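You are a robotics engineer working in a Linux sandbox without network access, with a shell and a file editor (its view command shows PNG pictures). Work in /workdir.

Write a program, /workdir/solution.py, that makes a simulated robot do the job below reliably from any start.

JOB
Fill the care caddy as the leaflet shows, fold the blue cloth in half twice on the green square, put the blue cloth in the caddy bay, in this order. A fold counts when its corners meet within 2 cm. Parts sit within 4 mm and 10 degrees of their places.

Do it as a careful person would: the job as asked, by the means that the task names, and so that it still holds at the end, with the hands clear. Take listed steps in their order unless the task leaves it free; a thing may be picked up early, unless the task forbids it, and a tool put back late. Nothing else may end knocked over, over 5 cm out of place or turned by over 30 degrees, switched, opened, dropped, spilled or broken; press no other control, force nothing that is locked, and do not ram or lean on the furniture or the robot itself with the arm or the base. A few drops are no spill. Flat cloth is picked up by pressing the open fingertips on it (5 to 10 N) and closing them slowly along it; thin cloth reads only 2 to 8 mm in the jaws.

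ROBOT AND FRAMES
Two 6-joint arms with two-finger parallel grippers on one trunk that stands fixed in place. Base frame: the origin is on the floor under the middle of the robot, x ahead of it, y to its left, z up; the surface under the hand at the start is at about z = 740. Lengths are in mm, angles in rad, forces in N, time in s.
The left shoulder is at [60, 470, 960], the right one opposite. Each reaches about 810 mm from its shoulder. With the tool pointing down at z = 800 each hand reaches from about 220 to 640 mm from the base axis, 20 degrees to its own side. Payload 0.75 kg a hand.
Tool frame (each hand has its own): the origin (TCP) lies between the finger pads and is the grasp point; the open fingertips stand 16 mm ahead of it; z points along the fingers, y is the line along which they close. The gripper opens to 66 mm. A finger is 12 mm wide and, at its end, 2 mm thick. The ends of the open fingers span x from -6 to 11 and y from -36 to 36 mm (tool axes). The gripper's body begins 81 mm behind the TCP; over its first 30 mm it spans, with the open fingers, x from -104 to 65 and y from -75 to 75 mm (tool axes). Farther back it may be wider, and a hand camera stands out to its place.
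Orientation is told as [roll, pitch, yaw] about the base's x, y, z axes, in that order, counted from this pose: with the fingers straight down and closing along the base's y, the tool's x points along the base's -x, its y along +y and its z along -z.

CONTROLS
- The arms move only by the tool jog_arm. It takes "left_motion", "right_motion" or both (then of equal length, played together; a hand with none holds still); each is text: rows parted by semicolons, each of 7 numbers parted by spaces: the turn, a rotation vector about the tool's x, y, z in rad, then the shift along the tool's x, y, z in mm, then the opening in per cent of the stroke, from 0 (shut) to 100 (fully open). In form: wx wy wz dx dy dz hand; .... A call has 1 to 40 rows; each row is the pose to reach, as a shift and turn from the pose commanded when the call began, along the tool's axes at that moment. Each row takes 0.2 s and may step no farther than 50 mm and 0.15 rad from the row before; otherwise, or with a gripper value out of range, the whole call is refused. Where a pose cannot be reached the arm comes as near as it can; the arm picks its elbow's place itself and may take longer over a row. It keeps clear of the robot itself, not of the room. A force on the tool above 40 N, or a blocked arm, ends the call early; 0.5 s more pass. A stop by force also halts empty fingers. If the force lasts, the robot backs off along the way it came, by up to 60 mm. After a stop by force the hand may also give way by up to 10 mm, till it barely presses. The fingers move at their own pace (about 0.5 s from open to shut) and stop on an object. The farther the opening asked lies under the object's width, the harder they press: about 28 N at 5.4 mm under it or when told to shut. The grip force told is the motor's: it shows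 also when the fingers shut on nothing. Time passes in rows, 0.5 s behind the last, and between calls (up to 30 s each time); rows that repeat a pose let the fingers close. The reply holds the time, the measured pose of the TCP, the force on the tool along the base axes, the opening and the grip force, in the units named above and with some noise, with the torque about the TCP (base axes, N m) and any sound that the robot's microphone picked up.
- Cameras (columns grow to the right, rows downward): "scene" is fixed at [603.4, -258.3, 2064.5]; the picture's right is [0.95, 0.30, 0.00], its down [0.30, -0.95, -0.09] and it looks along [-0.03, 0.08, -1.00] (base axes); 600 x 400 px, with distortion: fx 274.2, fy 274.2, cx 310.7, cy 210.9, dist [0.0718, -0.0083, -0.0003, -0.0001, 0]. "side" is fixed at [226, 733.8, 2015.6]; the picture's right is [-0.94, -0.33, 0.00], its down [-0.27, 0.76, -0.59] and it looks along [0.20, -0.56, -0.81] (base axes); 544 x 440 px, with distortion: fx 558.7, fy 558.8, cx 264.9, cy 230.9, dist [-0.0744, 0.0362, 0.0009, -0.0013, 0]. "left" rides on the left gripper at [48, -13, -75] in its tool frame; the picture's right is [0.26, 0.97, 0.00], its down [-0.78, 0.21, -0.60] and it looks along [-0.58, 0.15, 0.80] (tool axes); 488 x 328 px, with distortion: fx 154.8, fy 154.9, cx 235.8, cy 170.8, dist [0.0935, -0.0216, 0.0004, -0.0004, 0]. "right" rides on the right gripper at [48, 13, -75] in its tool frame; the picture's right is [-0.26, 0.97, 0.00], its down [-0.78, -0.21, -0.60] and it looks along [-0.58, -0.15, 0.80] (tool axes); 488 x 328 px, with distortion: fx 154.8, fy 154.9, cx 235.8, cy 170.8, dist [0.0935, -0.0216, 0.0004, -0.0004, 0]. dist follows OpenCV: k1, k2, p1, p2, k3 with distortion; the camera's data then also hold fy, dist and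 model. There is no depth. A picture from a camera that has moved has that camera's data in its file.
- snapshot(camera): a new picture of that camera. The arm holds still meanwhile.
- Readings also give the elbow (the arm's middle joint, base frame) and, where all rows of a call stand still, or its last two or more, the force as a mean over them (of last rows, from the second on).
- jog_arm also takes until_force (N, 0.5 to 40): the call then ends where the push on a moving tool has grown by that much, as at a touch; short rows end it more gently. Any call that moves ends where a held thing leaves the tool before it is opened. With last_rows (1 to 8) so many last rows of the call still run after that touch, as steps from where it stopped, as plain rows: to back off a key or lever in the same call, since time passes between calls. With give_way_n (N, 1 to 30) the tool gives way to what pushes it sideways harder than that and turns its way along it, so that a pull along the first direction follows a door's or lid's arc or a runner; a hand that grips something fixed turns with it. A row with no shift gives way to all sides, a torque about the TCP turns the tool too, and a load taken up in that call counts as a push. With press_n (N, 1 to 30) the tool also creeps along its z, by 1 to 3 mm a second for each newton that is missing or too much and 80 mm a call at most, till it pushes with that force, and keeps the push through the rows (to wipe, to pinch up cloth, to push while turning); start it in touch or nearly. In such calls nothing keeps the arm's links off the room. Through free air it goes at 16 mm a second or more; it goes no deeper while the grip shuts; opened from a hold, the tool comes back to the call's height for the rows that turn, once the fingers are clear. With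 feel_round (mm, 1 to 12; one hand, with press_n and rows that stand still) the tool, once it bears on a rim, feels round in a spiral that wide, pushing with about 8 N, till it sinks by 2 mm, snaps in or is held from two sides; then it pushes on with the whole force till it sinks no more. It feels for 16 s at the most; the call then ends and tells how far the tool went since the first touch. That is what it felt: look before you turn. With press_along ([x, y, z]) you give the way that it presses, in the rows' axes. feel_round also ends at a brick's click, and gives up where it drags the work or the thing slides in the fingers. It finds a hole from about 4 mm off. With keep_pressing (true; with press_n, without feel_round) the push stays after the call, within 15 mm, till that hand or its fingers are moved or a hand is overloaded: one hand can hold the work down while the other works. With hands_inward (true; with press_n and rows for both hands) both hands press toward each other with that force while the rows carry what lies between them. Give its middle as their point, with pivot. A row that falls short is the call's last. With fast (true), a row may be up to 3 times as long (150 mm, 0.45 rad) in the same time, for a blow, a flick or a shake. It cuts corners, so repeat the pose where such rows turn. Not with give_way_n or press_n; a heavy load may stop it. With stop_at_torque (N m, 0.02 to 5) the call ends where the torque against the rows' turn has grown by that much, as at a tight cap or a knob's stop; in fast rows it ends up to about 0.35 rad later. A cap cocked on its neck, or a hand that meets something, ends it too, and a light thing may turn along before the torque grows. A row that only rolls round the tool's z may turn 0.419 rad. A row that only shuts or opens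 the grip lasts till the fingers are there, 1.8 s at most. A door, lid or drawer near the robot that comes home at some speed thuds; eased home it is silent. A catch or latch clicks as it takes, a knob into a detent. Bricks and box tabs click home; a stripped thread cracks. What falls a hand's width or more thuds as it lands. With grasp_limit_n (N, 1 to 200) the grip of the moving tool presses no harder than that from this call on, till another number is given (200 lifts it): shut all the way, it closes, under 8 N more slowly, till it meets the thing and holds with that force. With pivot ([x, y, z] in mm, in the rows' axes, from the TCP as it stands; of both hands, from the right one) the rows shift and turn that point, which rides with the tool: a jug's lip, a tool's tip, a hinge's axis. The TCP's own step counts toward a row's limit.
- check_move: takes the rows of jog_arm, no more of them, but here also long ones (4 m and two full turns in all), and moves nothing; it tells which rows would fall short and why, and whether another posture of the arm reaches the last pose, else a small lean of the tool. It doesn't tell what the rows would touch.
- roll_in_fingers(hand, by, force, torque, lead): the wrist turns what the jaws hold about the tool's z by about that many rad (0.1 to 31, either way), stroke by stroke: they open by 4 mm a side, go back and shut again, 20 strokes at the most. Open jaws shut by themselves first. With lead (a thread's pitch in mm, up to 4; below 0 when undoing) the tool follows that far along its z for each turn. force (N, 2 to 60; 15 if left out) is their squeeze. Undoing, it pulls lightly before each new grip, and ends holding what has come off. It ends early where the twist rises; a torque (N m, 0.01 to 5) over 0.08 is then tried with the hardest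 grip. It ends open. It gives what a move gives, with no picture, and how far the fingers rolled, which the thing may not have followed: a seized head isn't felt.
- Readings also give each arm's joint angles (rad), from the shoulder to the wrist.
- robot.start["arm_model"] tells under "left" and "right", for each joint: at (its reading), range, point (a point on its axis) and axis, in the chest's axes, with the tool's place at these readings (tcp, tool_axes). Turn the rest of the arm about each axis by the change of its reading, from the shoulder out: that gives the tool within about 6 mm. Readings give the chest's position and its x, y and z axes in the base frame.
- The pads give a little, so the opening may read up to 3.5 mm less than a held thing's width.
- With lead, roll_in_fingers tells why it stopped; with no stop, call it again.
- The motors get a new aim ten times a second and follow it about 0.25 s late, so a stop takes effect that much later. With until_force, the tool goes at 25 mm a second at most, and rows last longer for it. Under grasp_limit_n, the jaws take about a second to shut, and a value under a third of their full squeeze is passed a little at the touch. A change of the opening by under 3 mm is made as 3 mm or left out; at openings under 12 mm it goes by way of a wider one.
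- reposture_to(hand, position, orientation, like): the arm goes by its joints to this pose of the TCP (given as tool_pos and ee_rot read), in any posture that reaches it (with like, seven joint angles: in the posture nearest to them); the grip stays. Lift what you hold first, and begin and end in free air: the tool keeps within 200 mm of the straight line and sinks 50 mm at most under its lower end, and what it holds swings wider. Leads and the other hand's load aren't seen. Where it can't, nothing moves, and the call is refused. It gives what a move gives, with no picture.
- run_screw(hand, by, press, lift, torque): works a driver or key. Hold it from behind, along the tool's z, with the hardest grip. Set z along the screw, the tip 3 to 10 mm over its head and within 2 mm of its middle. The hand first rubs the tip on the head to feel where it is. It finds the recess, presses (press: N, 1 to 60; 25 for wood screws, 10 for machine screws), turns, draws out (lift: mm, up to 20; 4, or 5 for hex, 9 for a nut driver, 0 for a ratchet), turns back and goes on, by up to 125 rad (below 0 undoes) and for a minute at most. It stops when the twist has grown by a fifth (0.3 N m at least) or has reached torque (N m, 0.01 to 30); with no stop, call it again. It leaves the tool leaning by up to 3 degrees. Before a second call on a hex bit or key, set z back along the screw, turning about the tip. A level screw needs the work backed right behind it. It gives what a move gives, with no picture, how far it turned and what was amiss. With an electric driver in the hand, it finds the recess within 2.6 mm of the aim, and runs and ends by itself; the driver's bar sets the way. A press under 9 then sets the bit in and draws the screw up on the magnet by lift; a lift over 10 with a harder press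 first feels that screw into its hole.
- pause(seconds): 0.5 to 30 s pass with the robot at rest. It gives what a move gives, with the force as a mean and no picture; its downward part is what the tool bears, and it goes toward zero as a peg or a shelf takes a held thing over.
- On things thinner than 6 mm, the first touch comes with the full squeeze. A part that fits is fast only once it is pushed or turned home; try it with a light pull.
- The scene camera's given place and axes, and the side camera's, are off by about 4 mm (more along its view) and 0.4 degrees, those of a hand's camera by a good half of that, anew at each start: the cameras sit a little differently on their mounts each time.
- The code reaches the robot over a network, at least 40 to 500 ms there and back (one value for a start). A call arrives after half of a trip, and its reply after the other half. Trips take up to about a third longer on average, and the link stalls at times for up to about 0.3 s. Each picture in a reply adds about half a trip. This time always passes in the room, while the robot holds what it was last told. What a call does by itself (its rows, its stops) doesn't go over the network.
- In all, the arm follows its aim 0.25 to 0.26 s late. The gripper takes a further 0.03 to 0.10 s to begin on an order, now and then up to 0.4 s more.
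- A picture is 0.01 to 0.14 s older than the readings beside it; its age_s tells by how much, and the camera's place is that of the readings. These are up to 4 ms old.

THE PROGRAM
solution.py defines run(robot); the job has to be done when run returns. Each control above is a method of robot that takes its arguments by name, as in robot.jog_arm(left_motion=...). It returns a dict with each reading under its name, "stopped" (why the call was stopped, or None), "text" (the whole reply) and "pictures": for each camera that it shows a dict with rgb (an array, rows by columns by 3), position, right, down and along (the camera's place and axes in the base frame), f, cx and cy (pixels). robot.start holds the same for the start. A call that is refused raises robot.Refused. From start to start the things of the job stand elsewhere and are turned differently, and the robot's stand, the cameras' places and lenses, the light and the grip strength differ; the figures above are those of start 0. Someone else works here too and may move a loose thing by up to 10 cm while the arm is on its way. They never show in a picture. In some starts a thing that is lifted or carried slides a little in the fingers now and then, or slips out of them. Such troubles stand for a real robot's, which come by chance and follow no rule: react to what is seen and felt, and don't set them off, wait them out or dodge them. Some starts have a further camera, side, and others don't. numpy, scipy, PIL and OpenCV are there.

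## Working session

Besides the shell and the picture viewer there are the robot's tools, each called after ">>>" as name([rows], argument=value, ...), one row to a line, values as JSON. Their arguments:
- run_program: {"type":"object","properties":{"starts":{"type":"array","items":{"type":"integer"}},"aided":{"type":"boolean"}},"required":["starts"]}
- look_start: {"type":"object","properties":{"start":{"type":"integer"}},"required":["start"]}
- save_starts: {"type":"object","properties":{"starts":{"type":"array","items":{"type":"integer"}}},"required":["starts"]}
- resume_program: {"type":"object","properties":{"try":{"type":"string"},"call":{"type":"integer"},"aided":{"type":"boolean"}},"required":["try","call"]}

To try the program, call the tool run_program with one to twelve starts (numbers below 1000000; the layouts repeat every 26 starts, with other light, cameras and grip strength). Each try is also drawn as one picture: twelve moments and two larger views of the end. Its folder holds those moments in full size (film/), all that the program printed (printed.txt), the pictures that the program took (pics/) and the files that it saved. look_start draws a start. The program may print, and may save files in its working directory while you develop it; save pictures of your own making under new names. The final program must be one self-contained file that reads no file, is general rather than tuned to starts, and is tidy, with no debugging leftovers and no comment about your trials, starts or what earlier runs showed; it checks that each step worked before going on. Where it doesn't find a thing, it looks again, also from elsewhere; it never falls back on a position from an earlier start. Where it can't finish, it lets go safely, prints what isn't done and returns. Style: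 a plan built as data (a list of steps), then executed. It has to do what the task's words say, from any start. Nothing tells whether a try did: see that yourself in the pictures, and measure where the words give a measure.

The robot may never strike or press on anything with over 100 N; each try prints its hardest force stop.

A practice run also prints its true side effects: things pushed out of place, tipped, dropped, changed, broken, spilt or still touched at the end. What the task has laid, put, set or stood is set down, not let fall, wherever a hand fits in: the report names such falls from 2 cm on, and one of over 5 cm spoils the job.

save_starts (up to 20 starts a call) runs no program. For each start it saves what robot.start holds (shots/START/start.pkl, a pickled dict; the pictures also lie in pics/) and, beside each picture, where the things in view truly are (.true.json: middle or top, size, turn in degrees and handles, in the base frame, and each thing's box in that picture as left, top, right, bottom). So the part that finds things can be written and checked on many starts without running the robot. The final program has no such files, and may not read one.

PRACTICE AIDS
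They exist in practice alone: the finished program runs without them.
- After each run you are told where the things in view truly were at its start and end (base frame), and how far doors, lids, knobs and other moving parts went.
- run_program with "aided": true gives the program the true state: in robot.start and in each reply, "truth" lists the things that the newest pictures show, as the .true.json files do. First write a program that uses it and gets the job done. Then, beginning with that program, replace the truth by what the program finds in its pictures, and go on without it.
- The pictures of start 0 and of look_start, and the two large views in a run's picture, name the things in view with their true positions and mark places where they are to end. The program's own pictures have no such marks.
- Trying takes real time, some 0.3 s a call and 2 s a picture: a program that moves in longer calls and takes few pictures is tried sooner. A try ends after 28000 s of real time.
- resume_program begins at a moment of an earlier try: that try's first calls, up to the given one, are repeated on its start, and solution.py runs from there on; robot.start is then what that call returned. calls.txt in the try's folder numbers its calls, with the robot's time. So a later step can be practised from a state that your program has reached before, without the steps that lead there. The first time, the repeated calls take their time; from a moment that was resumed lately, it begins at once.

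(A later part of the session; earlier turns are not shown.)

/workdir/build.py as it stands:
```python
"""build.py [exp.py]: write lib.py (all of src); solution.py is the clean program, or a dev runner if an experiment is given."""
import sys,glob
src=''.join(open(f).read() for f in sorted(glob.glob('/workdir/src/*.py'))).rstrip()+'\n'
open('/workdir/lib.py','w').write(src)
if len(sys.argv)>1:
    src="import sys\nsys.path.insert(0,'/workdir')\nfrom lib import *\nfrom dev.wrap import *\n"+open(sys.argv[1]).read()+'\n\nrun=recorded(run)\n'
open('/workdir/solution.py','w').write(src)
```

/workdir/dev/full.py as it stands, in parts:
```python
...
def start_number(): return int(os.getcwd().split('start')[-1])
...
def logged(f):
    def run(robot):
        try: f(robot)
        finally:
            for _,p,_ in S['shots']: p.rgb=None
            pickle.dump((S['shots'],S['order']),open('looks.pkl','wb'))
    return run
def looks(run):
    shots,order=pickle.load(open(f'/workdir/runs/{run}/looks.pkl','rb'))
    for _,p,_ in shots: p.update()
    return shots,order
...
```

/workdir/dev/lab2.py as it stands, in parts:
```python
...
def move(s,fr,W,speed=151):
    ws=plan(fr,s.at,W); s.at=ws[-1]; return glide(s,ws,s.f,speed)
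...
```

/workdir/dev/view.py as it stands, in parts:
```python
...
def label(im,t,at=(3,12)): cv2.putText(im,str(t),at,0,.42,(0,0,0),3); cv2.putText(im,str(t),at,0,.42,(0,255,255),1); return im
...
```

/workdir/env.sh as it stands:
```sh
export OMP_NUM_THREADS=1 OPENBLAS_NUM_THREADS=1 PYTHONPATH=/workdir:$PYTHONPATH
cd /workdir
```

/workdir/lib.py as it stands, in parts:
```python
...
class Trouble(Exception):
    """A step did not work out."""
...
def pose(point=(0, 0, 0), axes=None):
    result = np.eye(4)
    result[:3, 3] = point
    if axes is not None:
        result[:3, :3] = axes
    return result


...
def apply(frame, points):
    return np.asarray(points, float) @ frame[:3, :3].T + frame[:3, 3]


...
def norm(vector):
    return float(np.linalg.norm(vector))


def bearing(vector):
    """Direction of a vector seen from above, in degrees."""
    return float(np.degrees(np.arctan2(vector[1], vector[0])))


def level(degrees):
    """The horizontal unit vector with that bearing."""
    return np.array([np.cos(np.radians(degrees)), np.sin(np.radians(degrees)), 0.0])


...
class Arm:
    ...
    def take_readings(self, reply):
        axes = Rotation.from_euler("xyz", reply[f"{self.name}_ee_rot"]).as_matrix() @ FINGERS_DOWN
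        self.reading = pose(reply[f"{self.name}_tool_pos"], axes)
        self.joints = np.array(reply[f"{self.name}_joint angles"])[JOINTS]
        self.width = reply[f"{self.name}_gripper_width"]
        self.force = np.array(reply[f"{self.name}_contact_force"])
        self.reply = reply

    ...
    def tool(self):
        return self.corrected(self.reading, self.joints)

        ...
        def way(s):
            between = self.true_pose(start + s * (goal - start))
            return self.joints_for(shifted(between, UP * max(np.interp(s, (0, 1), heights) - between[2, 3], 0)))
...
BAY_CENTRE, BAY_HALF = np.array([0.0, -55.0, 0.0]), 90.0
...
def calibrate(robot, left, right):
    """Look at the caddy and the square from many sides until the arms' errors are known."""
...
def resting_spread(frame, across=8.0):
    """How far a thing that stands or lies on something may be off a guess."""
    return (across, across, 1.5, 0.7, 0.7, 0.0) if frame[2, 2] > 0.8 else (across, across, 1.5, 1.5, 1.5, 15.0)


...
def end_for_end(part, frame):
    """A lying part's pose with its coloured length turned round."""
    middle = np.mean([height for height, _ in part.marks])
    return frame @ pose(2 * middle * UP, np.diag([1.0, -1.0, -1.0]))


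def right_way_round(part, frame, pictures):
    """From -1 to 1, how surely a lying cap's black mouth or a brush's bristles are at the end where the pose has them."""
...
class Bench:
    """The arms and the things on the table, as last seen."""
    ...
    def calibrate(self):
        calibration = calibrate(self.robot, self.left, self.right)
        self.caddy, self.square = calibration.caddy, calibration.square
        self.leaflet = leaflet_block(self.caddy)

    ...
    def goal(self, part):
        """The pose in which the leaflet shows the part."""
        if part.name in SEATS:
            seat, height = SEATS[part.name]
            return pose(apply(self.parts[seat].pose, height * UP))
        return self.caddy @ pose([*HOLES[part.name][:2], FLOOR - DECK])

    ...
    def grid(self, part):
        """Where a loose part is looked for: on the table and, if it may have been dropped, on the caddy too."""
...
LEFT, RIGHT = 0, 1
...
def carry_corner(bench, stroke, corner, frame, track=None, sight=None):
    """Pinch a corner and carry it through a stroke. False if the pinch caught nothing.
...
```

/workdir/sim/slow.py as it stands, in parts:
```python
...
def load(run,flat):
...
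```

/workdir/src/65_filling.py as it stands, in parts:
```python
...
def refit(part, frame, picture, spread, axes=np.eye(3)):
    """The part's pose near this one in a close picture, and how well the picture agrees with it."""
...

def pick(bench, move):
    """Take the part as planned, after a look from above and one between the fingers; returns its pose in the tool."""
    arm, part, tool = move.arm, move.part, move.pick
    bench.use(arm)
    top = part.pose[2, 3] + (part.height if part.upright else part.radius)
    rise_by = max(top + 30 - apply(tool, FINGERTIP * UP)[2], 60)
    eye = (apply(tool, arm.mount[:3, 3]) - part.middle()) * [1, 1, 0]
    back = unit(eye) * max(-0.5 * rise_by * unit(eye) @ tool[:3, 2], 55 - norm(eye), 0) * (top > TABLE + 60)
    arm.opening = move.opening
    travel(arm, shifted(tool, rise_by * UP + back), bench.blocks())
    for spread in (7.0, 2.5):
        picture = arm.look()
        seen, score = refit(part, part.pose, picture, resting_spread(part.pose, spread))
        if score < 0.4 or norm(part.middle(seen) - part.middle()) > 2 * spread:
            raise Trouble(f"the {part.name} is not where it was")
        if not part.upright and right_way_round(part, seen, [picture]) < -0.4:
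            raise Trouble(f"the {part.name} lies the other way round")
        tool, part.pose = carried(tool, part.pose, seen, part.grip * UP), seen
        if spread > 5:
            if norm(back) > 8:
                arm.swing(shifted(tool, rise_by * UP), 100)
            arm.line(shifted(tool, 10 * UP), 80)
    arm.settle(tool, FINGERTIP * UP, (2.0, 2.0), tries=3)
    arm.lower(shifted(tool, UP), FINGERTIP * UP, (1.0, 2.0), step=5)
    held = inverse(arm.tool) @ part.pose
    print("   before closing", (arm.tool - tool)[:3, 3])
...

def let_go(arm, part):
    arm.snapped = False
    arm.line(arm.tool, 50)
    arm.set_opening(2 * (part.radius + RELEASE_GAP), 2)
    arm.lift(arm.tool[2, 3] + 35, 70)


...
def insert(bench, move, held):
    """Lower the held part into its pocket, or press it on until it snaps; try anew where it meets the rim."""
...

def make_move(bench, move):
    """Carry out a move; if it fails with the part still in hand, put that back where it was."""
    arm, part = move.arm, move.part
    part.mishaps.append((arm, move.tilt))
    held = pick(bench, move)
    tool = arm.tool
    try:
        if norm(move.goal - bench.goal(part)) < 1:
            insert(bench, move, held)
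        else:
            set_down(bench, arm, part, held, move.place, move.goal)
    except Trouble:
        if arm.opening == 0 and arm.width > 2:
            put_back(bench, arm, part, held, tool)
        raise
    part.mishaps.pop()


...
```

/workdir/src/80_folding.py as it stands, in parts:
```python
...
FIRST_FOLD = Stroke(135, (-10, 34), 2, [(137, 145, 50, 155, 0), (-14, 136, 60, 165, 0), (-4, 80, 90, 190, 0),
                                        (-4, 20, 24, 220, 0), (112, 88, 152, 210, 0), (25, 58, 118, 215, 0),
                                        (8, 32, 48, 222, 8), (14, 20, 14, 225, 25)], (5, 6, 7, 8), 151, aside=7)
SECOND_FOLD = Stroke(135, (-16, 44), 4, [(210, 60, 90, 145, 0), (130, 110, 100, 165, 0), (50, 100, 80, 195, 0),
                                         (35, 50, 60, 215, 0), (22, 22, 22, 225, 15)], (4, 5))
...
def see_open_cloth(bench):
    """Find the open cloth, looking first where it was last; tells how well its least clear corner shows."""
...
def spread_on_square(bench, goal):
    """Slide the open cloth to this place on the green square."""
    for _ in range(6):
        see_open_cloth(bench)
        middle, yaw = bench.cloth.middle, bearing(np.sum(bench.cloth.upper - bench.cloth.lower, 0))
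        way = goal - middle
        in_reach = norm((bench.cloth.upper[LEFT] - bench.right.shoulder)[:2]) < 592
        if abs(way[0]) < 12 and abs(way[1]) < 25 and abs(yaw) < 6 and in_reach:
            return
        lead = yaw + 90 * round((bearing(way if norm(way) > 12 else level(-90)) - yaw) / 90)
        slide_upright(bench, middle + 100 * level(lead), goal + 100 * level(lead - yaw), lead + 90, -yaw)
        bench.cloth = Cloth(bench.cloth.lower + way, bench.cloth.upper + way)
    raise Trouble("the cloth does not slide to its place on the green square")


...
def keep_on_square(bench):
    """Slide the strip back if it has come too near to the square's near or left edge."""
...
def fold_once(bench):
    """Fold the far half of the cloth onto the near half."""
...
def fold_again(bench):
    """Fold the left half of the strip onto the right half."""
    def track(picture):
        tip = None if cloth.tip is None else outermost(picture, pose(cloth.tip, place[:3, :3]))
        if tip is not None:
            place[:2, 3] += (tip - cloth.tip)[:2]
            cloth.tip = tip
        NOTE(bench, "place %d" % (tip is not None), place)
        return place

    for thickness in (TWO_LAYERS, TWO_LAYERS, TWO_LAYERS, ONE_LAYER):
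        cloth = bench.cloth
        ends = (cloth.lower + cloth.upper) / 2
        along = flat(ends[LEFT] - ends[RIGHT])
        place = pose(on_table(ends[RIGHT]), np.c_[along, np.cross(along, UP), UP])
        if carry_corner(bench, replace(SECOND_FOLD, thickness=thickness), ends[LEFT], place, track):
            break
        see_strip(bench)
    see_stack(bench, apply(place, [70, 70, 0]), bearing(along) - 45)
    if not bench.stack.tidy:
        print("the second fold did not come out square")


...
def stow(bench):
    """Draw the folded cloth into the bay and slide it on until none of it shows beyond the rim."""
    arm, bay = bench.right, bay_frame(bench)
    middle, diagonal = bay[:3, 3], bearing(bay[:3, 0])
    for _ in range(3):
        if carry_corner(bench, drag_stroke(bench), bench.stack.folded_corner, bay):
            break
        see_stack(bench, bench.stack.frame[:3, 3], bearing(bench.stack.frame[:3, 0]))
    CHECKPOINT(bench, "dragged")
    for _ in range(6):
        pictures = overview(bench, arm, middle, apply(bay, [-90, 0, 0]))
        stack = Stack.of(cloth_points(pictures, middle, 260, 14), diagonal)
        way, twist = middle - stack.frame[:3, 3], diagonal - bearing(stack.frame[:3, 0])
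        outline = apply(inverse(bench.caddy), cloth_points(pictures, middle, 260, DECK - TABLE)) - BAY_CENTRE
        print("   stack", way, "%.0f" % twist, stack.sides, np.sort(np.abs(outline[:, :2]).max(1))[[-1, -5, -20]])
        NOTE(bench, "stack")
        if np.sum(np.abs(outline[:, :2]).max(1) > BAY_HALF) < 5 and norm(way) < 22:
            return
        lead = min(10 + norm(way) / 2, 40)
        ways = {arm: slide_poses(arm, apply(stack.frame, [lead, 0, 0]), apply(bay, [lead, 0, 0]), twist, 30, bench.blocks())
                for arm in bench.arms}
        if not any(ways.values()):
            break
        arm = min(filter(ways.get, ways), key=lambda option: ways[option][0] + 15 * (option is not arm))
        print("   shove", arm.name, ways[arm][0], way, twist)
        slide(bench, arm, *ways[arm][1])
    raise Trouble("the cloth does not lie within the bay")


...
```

```bash
cd /workdir && . ./env.sh && cat > /tmp/s2.py <<'E'
from dev.full import *
import sys
d='/workdir/runs/'+sys.argv[1]; a0,a1=int(sys.argv[2]),int(sys.argv[3])
start,log=pickle.load(open(d+'/log.pkl','rb'))
cks=sorted(glob.glob(d+'/ck_*')); ck=pickle.load(open(cks[0],'rb')); b=ck[1][0]; arm=b.right
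for n,(name,kw,reply) in enumerate(log,1):
    if 'right_ee_rot' in reply: arm.take_readings(reply)
    if a0<=n<=a1 and name!='snapshot':
        t=arm.tool; tips=apply(t,np.array([[2,arm.width/2,16],[2,-arm.width/2,16]]))
        print(n,{k:v for k,v in kw.items() if 'motion' not in k and k!='press_along'},len(kw.get('right_motion','').split(';')),js(apply(t,TIP)),'tips z',(tips[:,2]-TABLE).round(1),'cl %.0f'%bearing(t[:3,1]),arm.force,reply['stopped'],[l for l in reply['text'].split('\n') if 'press' in l or 'reach' in l][:1] if 'press_n' in kw else '')
E
python /tmp/s2.py 116_start953 368 412 | cut -c1-260
```

```text
368 {} 18 [554,-315,895] tips z [154.8 154.6] cl 17 [ 1.1 -0.4  4.3] None 
369 {} 7 [555,-315,798] tips z [58.5 58.4] cl 17 [ 3.  -0.3  4.1] None 
370 {} 6 [555,-314,750] tips z [9.9 9.6] cl 17 [ 1.3 -0.6  3.1] None 
371 {} 1 [555,-316,748] tips z [8.1 8.2] cl 17 [ 0.  -1.5  3.2] None 
372 {'press_n': 5} 8 [556,-316,742] tips z [2.  1.8] cl 17 [-5.2 -1.5 10. ] None []
373 {'press_n': 5} 25 [487,-557,743] tips z [3.7 1.6] cl 0 [8.4 2.2 9. ] None []
374 {} 6 [484,-555,793] tips z [53.6 52.2] cl 0 [ 0.   0.1 -7.4] None 
375 {} 7 [482,-553,891] tips z [151.8 150.3] cl 0 [-0.4 -0.8 -6.9] None 
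376 {} 16 [354,-485,1048] tips z [308. 308.] cl 90 [ 8.2 -1.6  3.4] None 
378 {} 5 [418,-484,1042] tips z [301.8 301.9] cl 90 [-9.   0.4 -3.2] None 
380 {} 12 [488,-534,895] tips z [155.2 155.2] cl 26 [-11.4   1.4   0.2] None 
381 {} 8 [492,-533,802] tips z [62.4 61.9] cl 26 [1.5 0.3 3.3] None 
382 {} 6 [490,-534,750] tips z [9.9 9.4] cl 27 [-0.7 -0.2  3.5] None 
383 {} 1 [486,-535,748] tips z [7.5 7.9] cl 27 [ 0.6 -0.1  1.6] None 
384 {} 1 [485,-536,747] tips z [7.1 7.5] cl 26 [ 2.4 -0.1  3. ] None 
385 {'press_n': 5} 8 [487,-537,742] tips z [1.9 1.8] cl 27 [ 0.9 -0.3  8.6] None []
386 {'press_n': 5} 7 [487,-559,742] tips z [3.2 1.5] cl 1 [ 9.   3.2 11.5] None []
387 {} 6 [487,-559,792] tips z [52.5 51.1] cl 1 [-0.3 -0.7 -8.3] None 
388 {} 7 [488,-558,893] tips z [153.5 152.1] cl 1 [ 0.4  0.  -6.9] None 
389 {} 16 [351,-486,1047] tips z [307.4 307.4] cl 90 [ 9.  -0.2  4. ] None 
391 {} 5 [420,-485,1044] tips z [303.8 303.8] cl 90 [-7.9 -1.  -4.2] None 
393 {} 12 [485,-540,893] tips z [153.1 153.3] cl 27 [-10.8   3.    0.6] None 
394 {} 7 [487,-540,802] tips z [62.1 61.9] cl 27 [ 2.5 -1.5  4.4] None 
395 {} 6 [489,-537,753] tips z [13.1 12.5] cl 27 [ 2.4 -0.4  4.1] None 
396 {} 1 [487,-538,751] tips z [11.5 11.5] cl 27 [ 2.1 -0.7  3.2] None 
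397 {'press_n': 5} 8 [486,-537,742] tips z [1.7 1.6] cl 27 [-0.6  0.1 11.6] None []
398 {'press_n': 5} 7 [482,-562,742] tips z [2.8 1.6] cl 0 [ 3.2  2.  12.2] None []
399 {} 6 [481,-559,792] tips z [52.  51.3] cl 0 [ 2.   1.4 -7.2] None 
400 {} 7 [481,-559,894] tips z [154.3 153.5] cl 1 [ 0.1  0.2 -6.5] None 
401 {} 16 [353,-485,1047] tips z [307.4 307.4] cl 90 [9.4 0.1 3.6] None 
403 {} 5 [421,-484,1042] tips z [302.4 302.4] cl 90 [-8.8  0.2 -4.2] None 
405 {} 8 [529,-418,895] tips z [155.2 155.5] cl 113 [-12.8  -2.5  -1.3] None 
406 {} 8 [531,-418,800] tips z [59.8 60.4] cl 113 [2.6 0.5 3.6] None 
407 {} 6 [530,-418,750] tips z [10.3 10.5] cl 113 [-8.1 -0.8  4.1] None 
408 {'press_n': 5} 8 [532,-418,742] tips z [2.1 2.5] cl 114 [-8.   0.1  7.7] None []
409 {'press_n': 5} 9 [578,-462,742] tips z [2. 2.] cl 91 [-13.7   1.1   8.1] None []
410 {} 6 [576,-464,787] tips z [47.4 47.3] cl 91 [ 3.   0.  -7.4] None 
411 {} 7 [575,-463,894] tips z [154.4 154.5] cl 91 [ 0.3 -0.6 -6.8] None 
412 {} 10 [354,-482,1052] tips z [312.3 312.3] cl 90 [ 7.8 -0.9  4.5] None 
```

```bash
cd /workdir && . ./env.sh && cat > /tmp/s1.py <<'E'
from dev.full import *
shots,order=looks('116_start953')
sel=[s for s in shots if s[0] in (365,367,377,379,413,415)]
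grid([label(bgr(p),n) for n,p,t in sel],3,'/tmp/a.png')
E
python /tmp/s1.py
```

```text
(no output)
```

View /tmp/a.png

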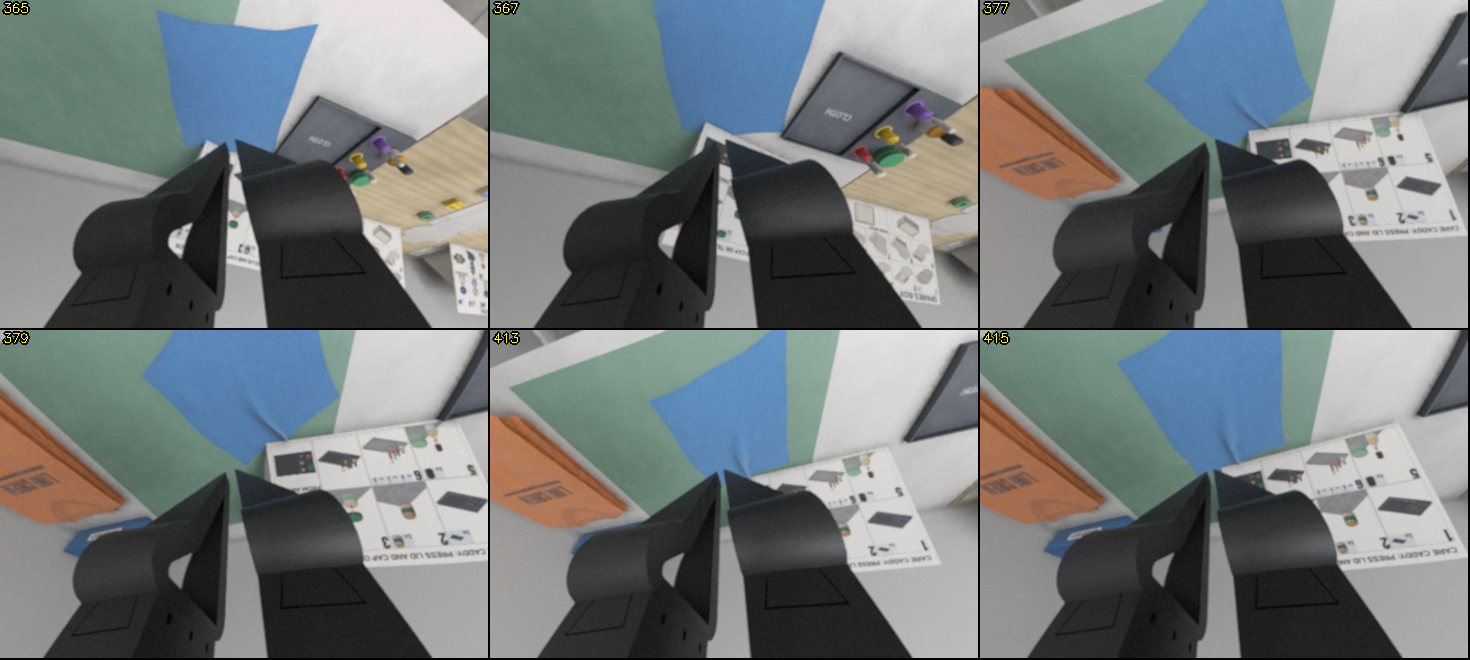

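View /workdir/runs/116_start953/film.png

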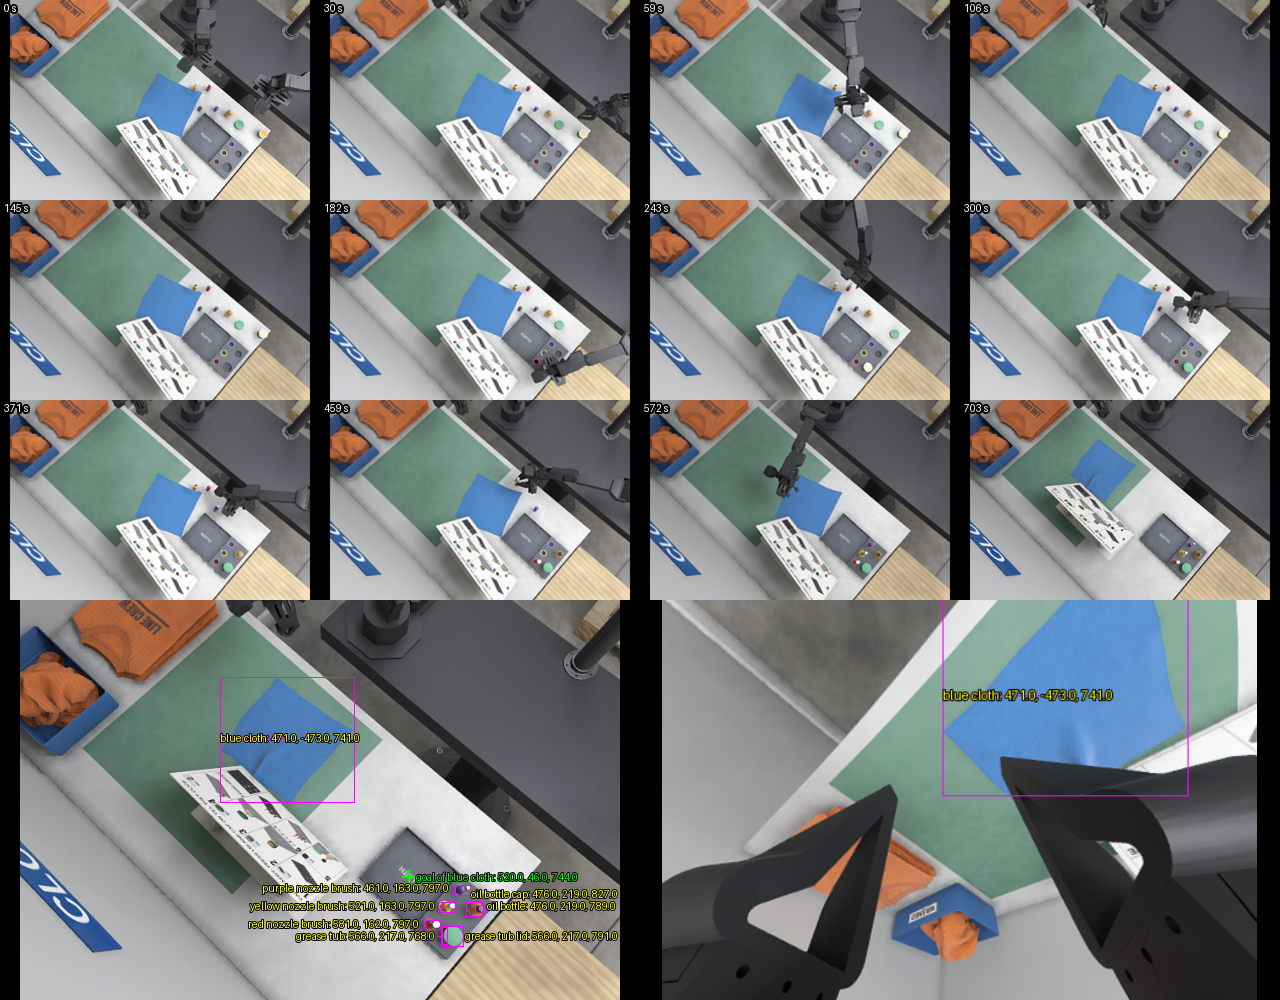

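```bash
cd /workdir && cat runs/116_start953/printed.txt | tail -5; ls runs/116_start953/film; ls shots/17 shots/17/pics 2>/dev/null
```

```text
RETRY yellow [ 2.5 -1.5 17.5]
RETRY yellow [ 1.4 -1.  17.3]
done: put the yellow brush in the yellow ring
done: put the purple brush in the purple ring
Stopped, since the cloth does not slide to its place on the green square. Not done: fold the cloth in half on the green square; fold the cloth in half again; put the cloth in the bay
00_0s.png
01_30s.png
02_59s.png
03_106s.png
04_145s.png
05_182s.png
06_243s.png
07_300s.png
08_371s.png
09_459s.png
10_572s.png
11_703s.png
shots/17:
pics
start.pkl

shots/17/pics:
000_left.json
000_left.png
000_left.true.json
000_right.json
000_right.png
000_right.true.json
000_scene.json
000_scene.png
000_scene.true.json
000_side.json
000_side.png
000_side.true.json
```

```bash
cd /workdir && . ./env.sh && cat > /tmp/l1.py <<'E'
from dev.full import *
import sys
ims=[]
runs=sorted(sum([glob.glob('/workdir/runs/'+p) for p in sys.argv[1:]],[]))
for d in runs:
    f=sorted(glob.glob(d+'/film/*.png')); a,b=cv2.imread(f[0]),cv2.imread(f[-1])
    s=int(d.split('start')[-1])
    im=cv2.addWeighted(a,.5,b,.5,0); im=cv2.resize(im,(375,250),interpolation=cv2.INTER_AREA); ims.append(label(im,'%s L%d'%(d[-12:],s%26)))
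grid(ims,4,'/tmp/a.png')
E
python /tmp/l1.py '116_*' '104_*'
```

```text
(no output)
```

View /tmp/a.png

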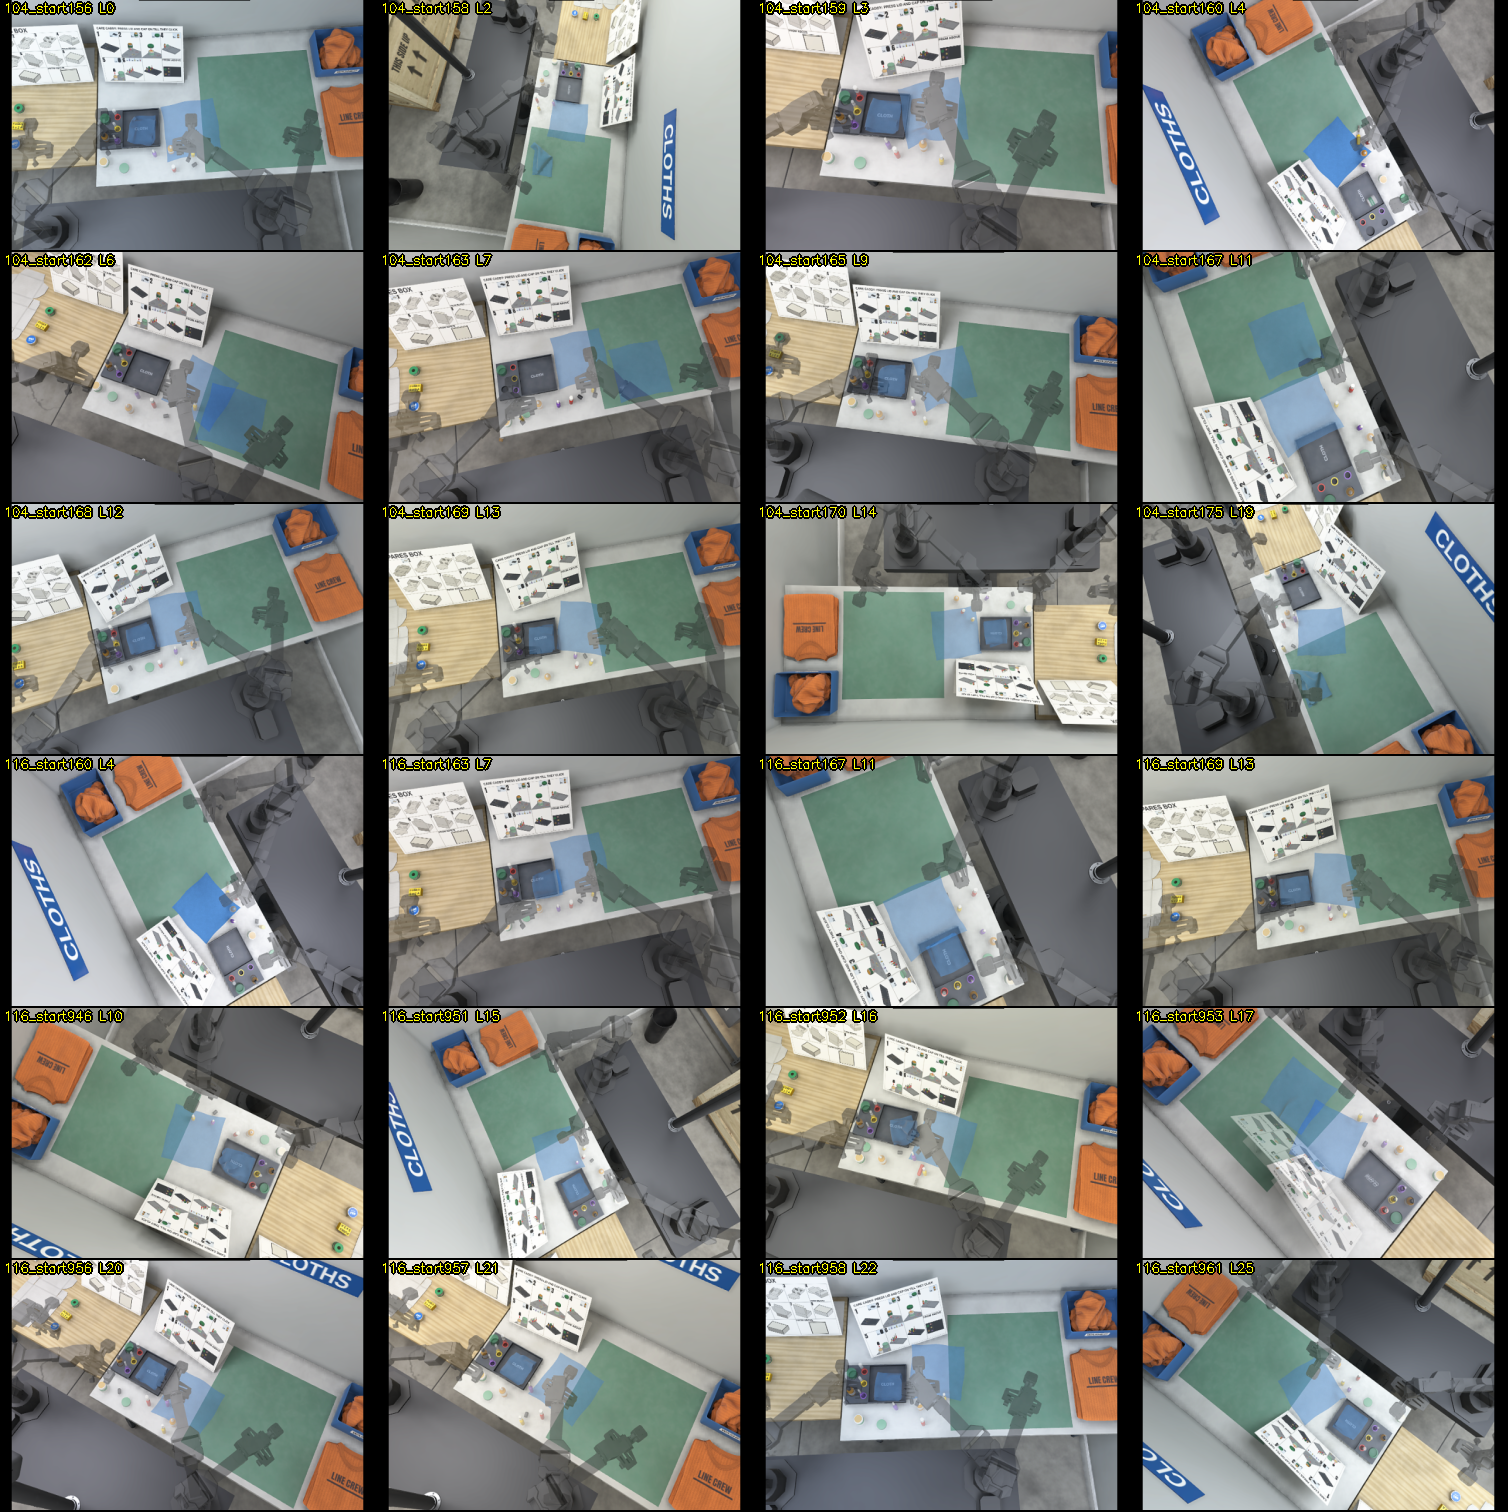

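```bash
cd /workdir && . ./env.sh && python - <<'E'
from dev.sub import *
H='src/60_handling.py'; import os
H=[f for f in ('src/60_handling.py','src/65_filling.py') if 'def pick(' in open(f).read()][0]
sub(H,'''    """Take the part as planned, after a look from above and one between the fingers; returns its pose in the tool."""''',
'''    """Take the part as planned, after a look from above and one between the fingers.

    Returns its pose in the tool, or None if it turns out to lie the other way round.
    """''')
sub(H,'''        if not part.upright and right_way_round(part, seen, [picture]) < -0.4:
            raise Trouble(f"the {part.name} lies the other way round")
''','''        if not part.upright:
            turned, turned_score = refit(part, end_for_end(part, seen), picture, resting_spread(seen, 3))
            if right_way_round(part, seen, [picture]) + 4 * (score - turned_score) < -0.4:
                part.pose = turned
                return None
''')
F='src/65_filling.py'
F=[f for f in ('src/60_handling.py','src/65_filling.py') if 'def make_move(' in open(f).read()][0]
sub(F,'''    try:
        if norm(move.goal - bench.goal(part)) < 1:
            insert(bench, move, held)
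        else:
''','''    try:
        if held is None:
            print(f"the {part.name} lies the other way round")
        elif norm(move.goal - bench.goal(part)) < 1:
            insert(bench, move, held)
        else:
''')
sub(F,'''    let_go(arm, part)
    part.pose, score = refit(part, goal''','''    if (arm.tool @ held - goal)[2, 3] > 15:
        raise Trouble(f"the {part.name} does not come down on the table")
    let_go(arm, part)
    part.pose, score = refit(part, goal''')
G='src/80_folding.py'
sub(G,'''        if carry_corner(bench, replace(SECOND_FOLD, thickness=thickness), ends[LEFT], place, track):
''','''        inward = place[:3, :3] @ level(SECOND_FOLD.closing)
        outset = max(abs((cloth.upper - cloth.lower)[LEFT] @ inward) / 2 - 4, 0)
        place = place @ pose(-outset * level(45))
        if carry_corner(bench, replace(SECOND_FOLD, thickness=thickness), ends[LEFT] - outset * inward, place, track):
''')
sub(G,"for _ in range(6):\n        see_open_cloth(bench)","for patience in (1, 1, 1, 1.3, 1.7, 2.5):\n        see_open_cloth(bench)")
sub(G,"if abs(way[0]) < 12 and abs(way[1]) < 25 and abs(yaw) < 6 and in_reach:","if np.all(np.abs([*way[:2], yaw]) < patience * np.array([12, 25, 6])) and in_reach:")
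sub(G,"np.abs(outline[:, :2]).max(1) > BAY_HALF) < 5","np.abs(outline[:, :2]).max(1) > BAY_HALF + 2) < 5")
E
cat > exp/c6.py <<'E'
from dev.full import *
TAIL=[(112,88,152,210,0),(30,50,100,217,0),(12,30,45,222,8),(14,20,14,225,25)]
VARIANTS=[[(137,140,50,155,0),(-5,125,55,165,0),(-6,66,125,195,0),(-6,20,30,220,0)]+TAIL,
[(137,140,50,155,0),(-5,125,55,165,0),(-3,68,112,195,0),(2,20,28,220,0)]+TAIL,
[(137,145,50,155,0),(-10,132,58,165,0),(-4,80,108,190,0),(2,20,24,220,0)]+TAIL]
def main(robot):
    CHECKPOINT=lib.CHECKPOINT; b=Bench(robot); b.calibrate(); CHECKPOINT(b,'calibrated')
    v=start_number()//26%len(VARIANTS); print('  R variant',v)
    FIRST_FOLD.stances[:]=VARIANTS[v]
    lib.even_up=lambda b: lib.keep_on_square(b) or True
    fold_once(b); CHECKPOINT(b,'tidy')
    fold_again(b); CHECKPOINT(b,'two')
run=logged(main)
E
python build.py exp/c6.py; python -c "print([26*k+l for k in (42,43,44) for l in (5,7,8,24)])"
```

```text
[1097, 1099, 1100, 1116, 1123, 1125, 1126, 1142, 1149, 1151, 1152, 1168]
```

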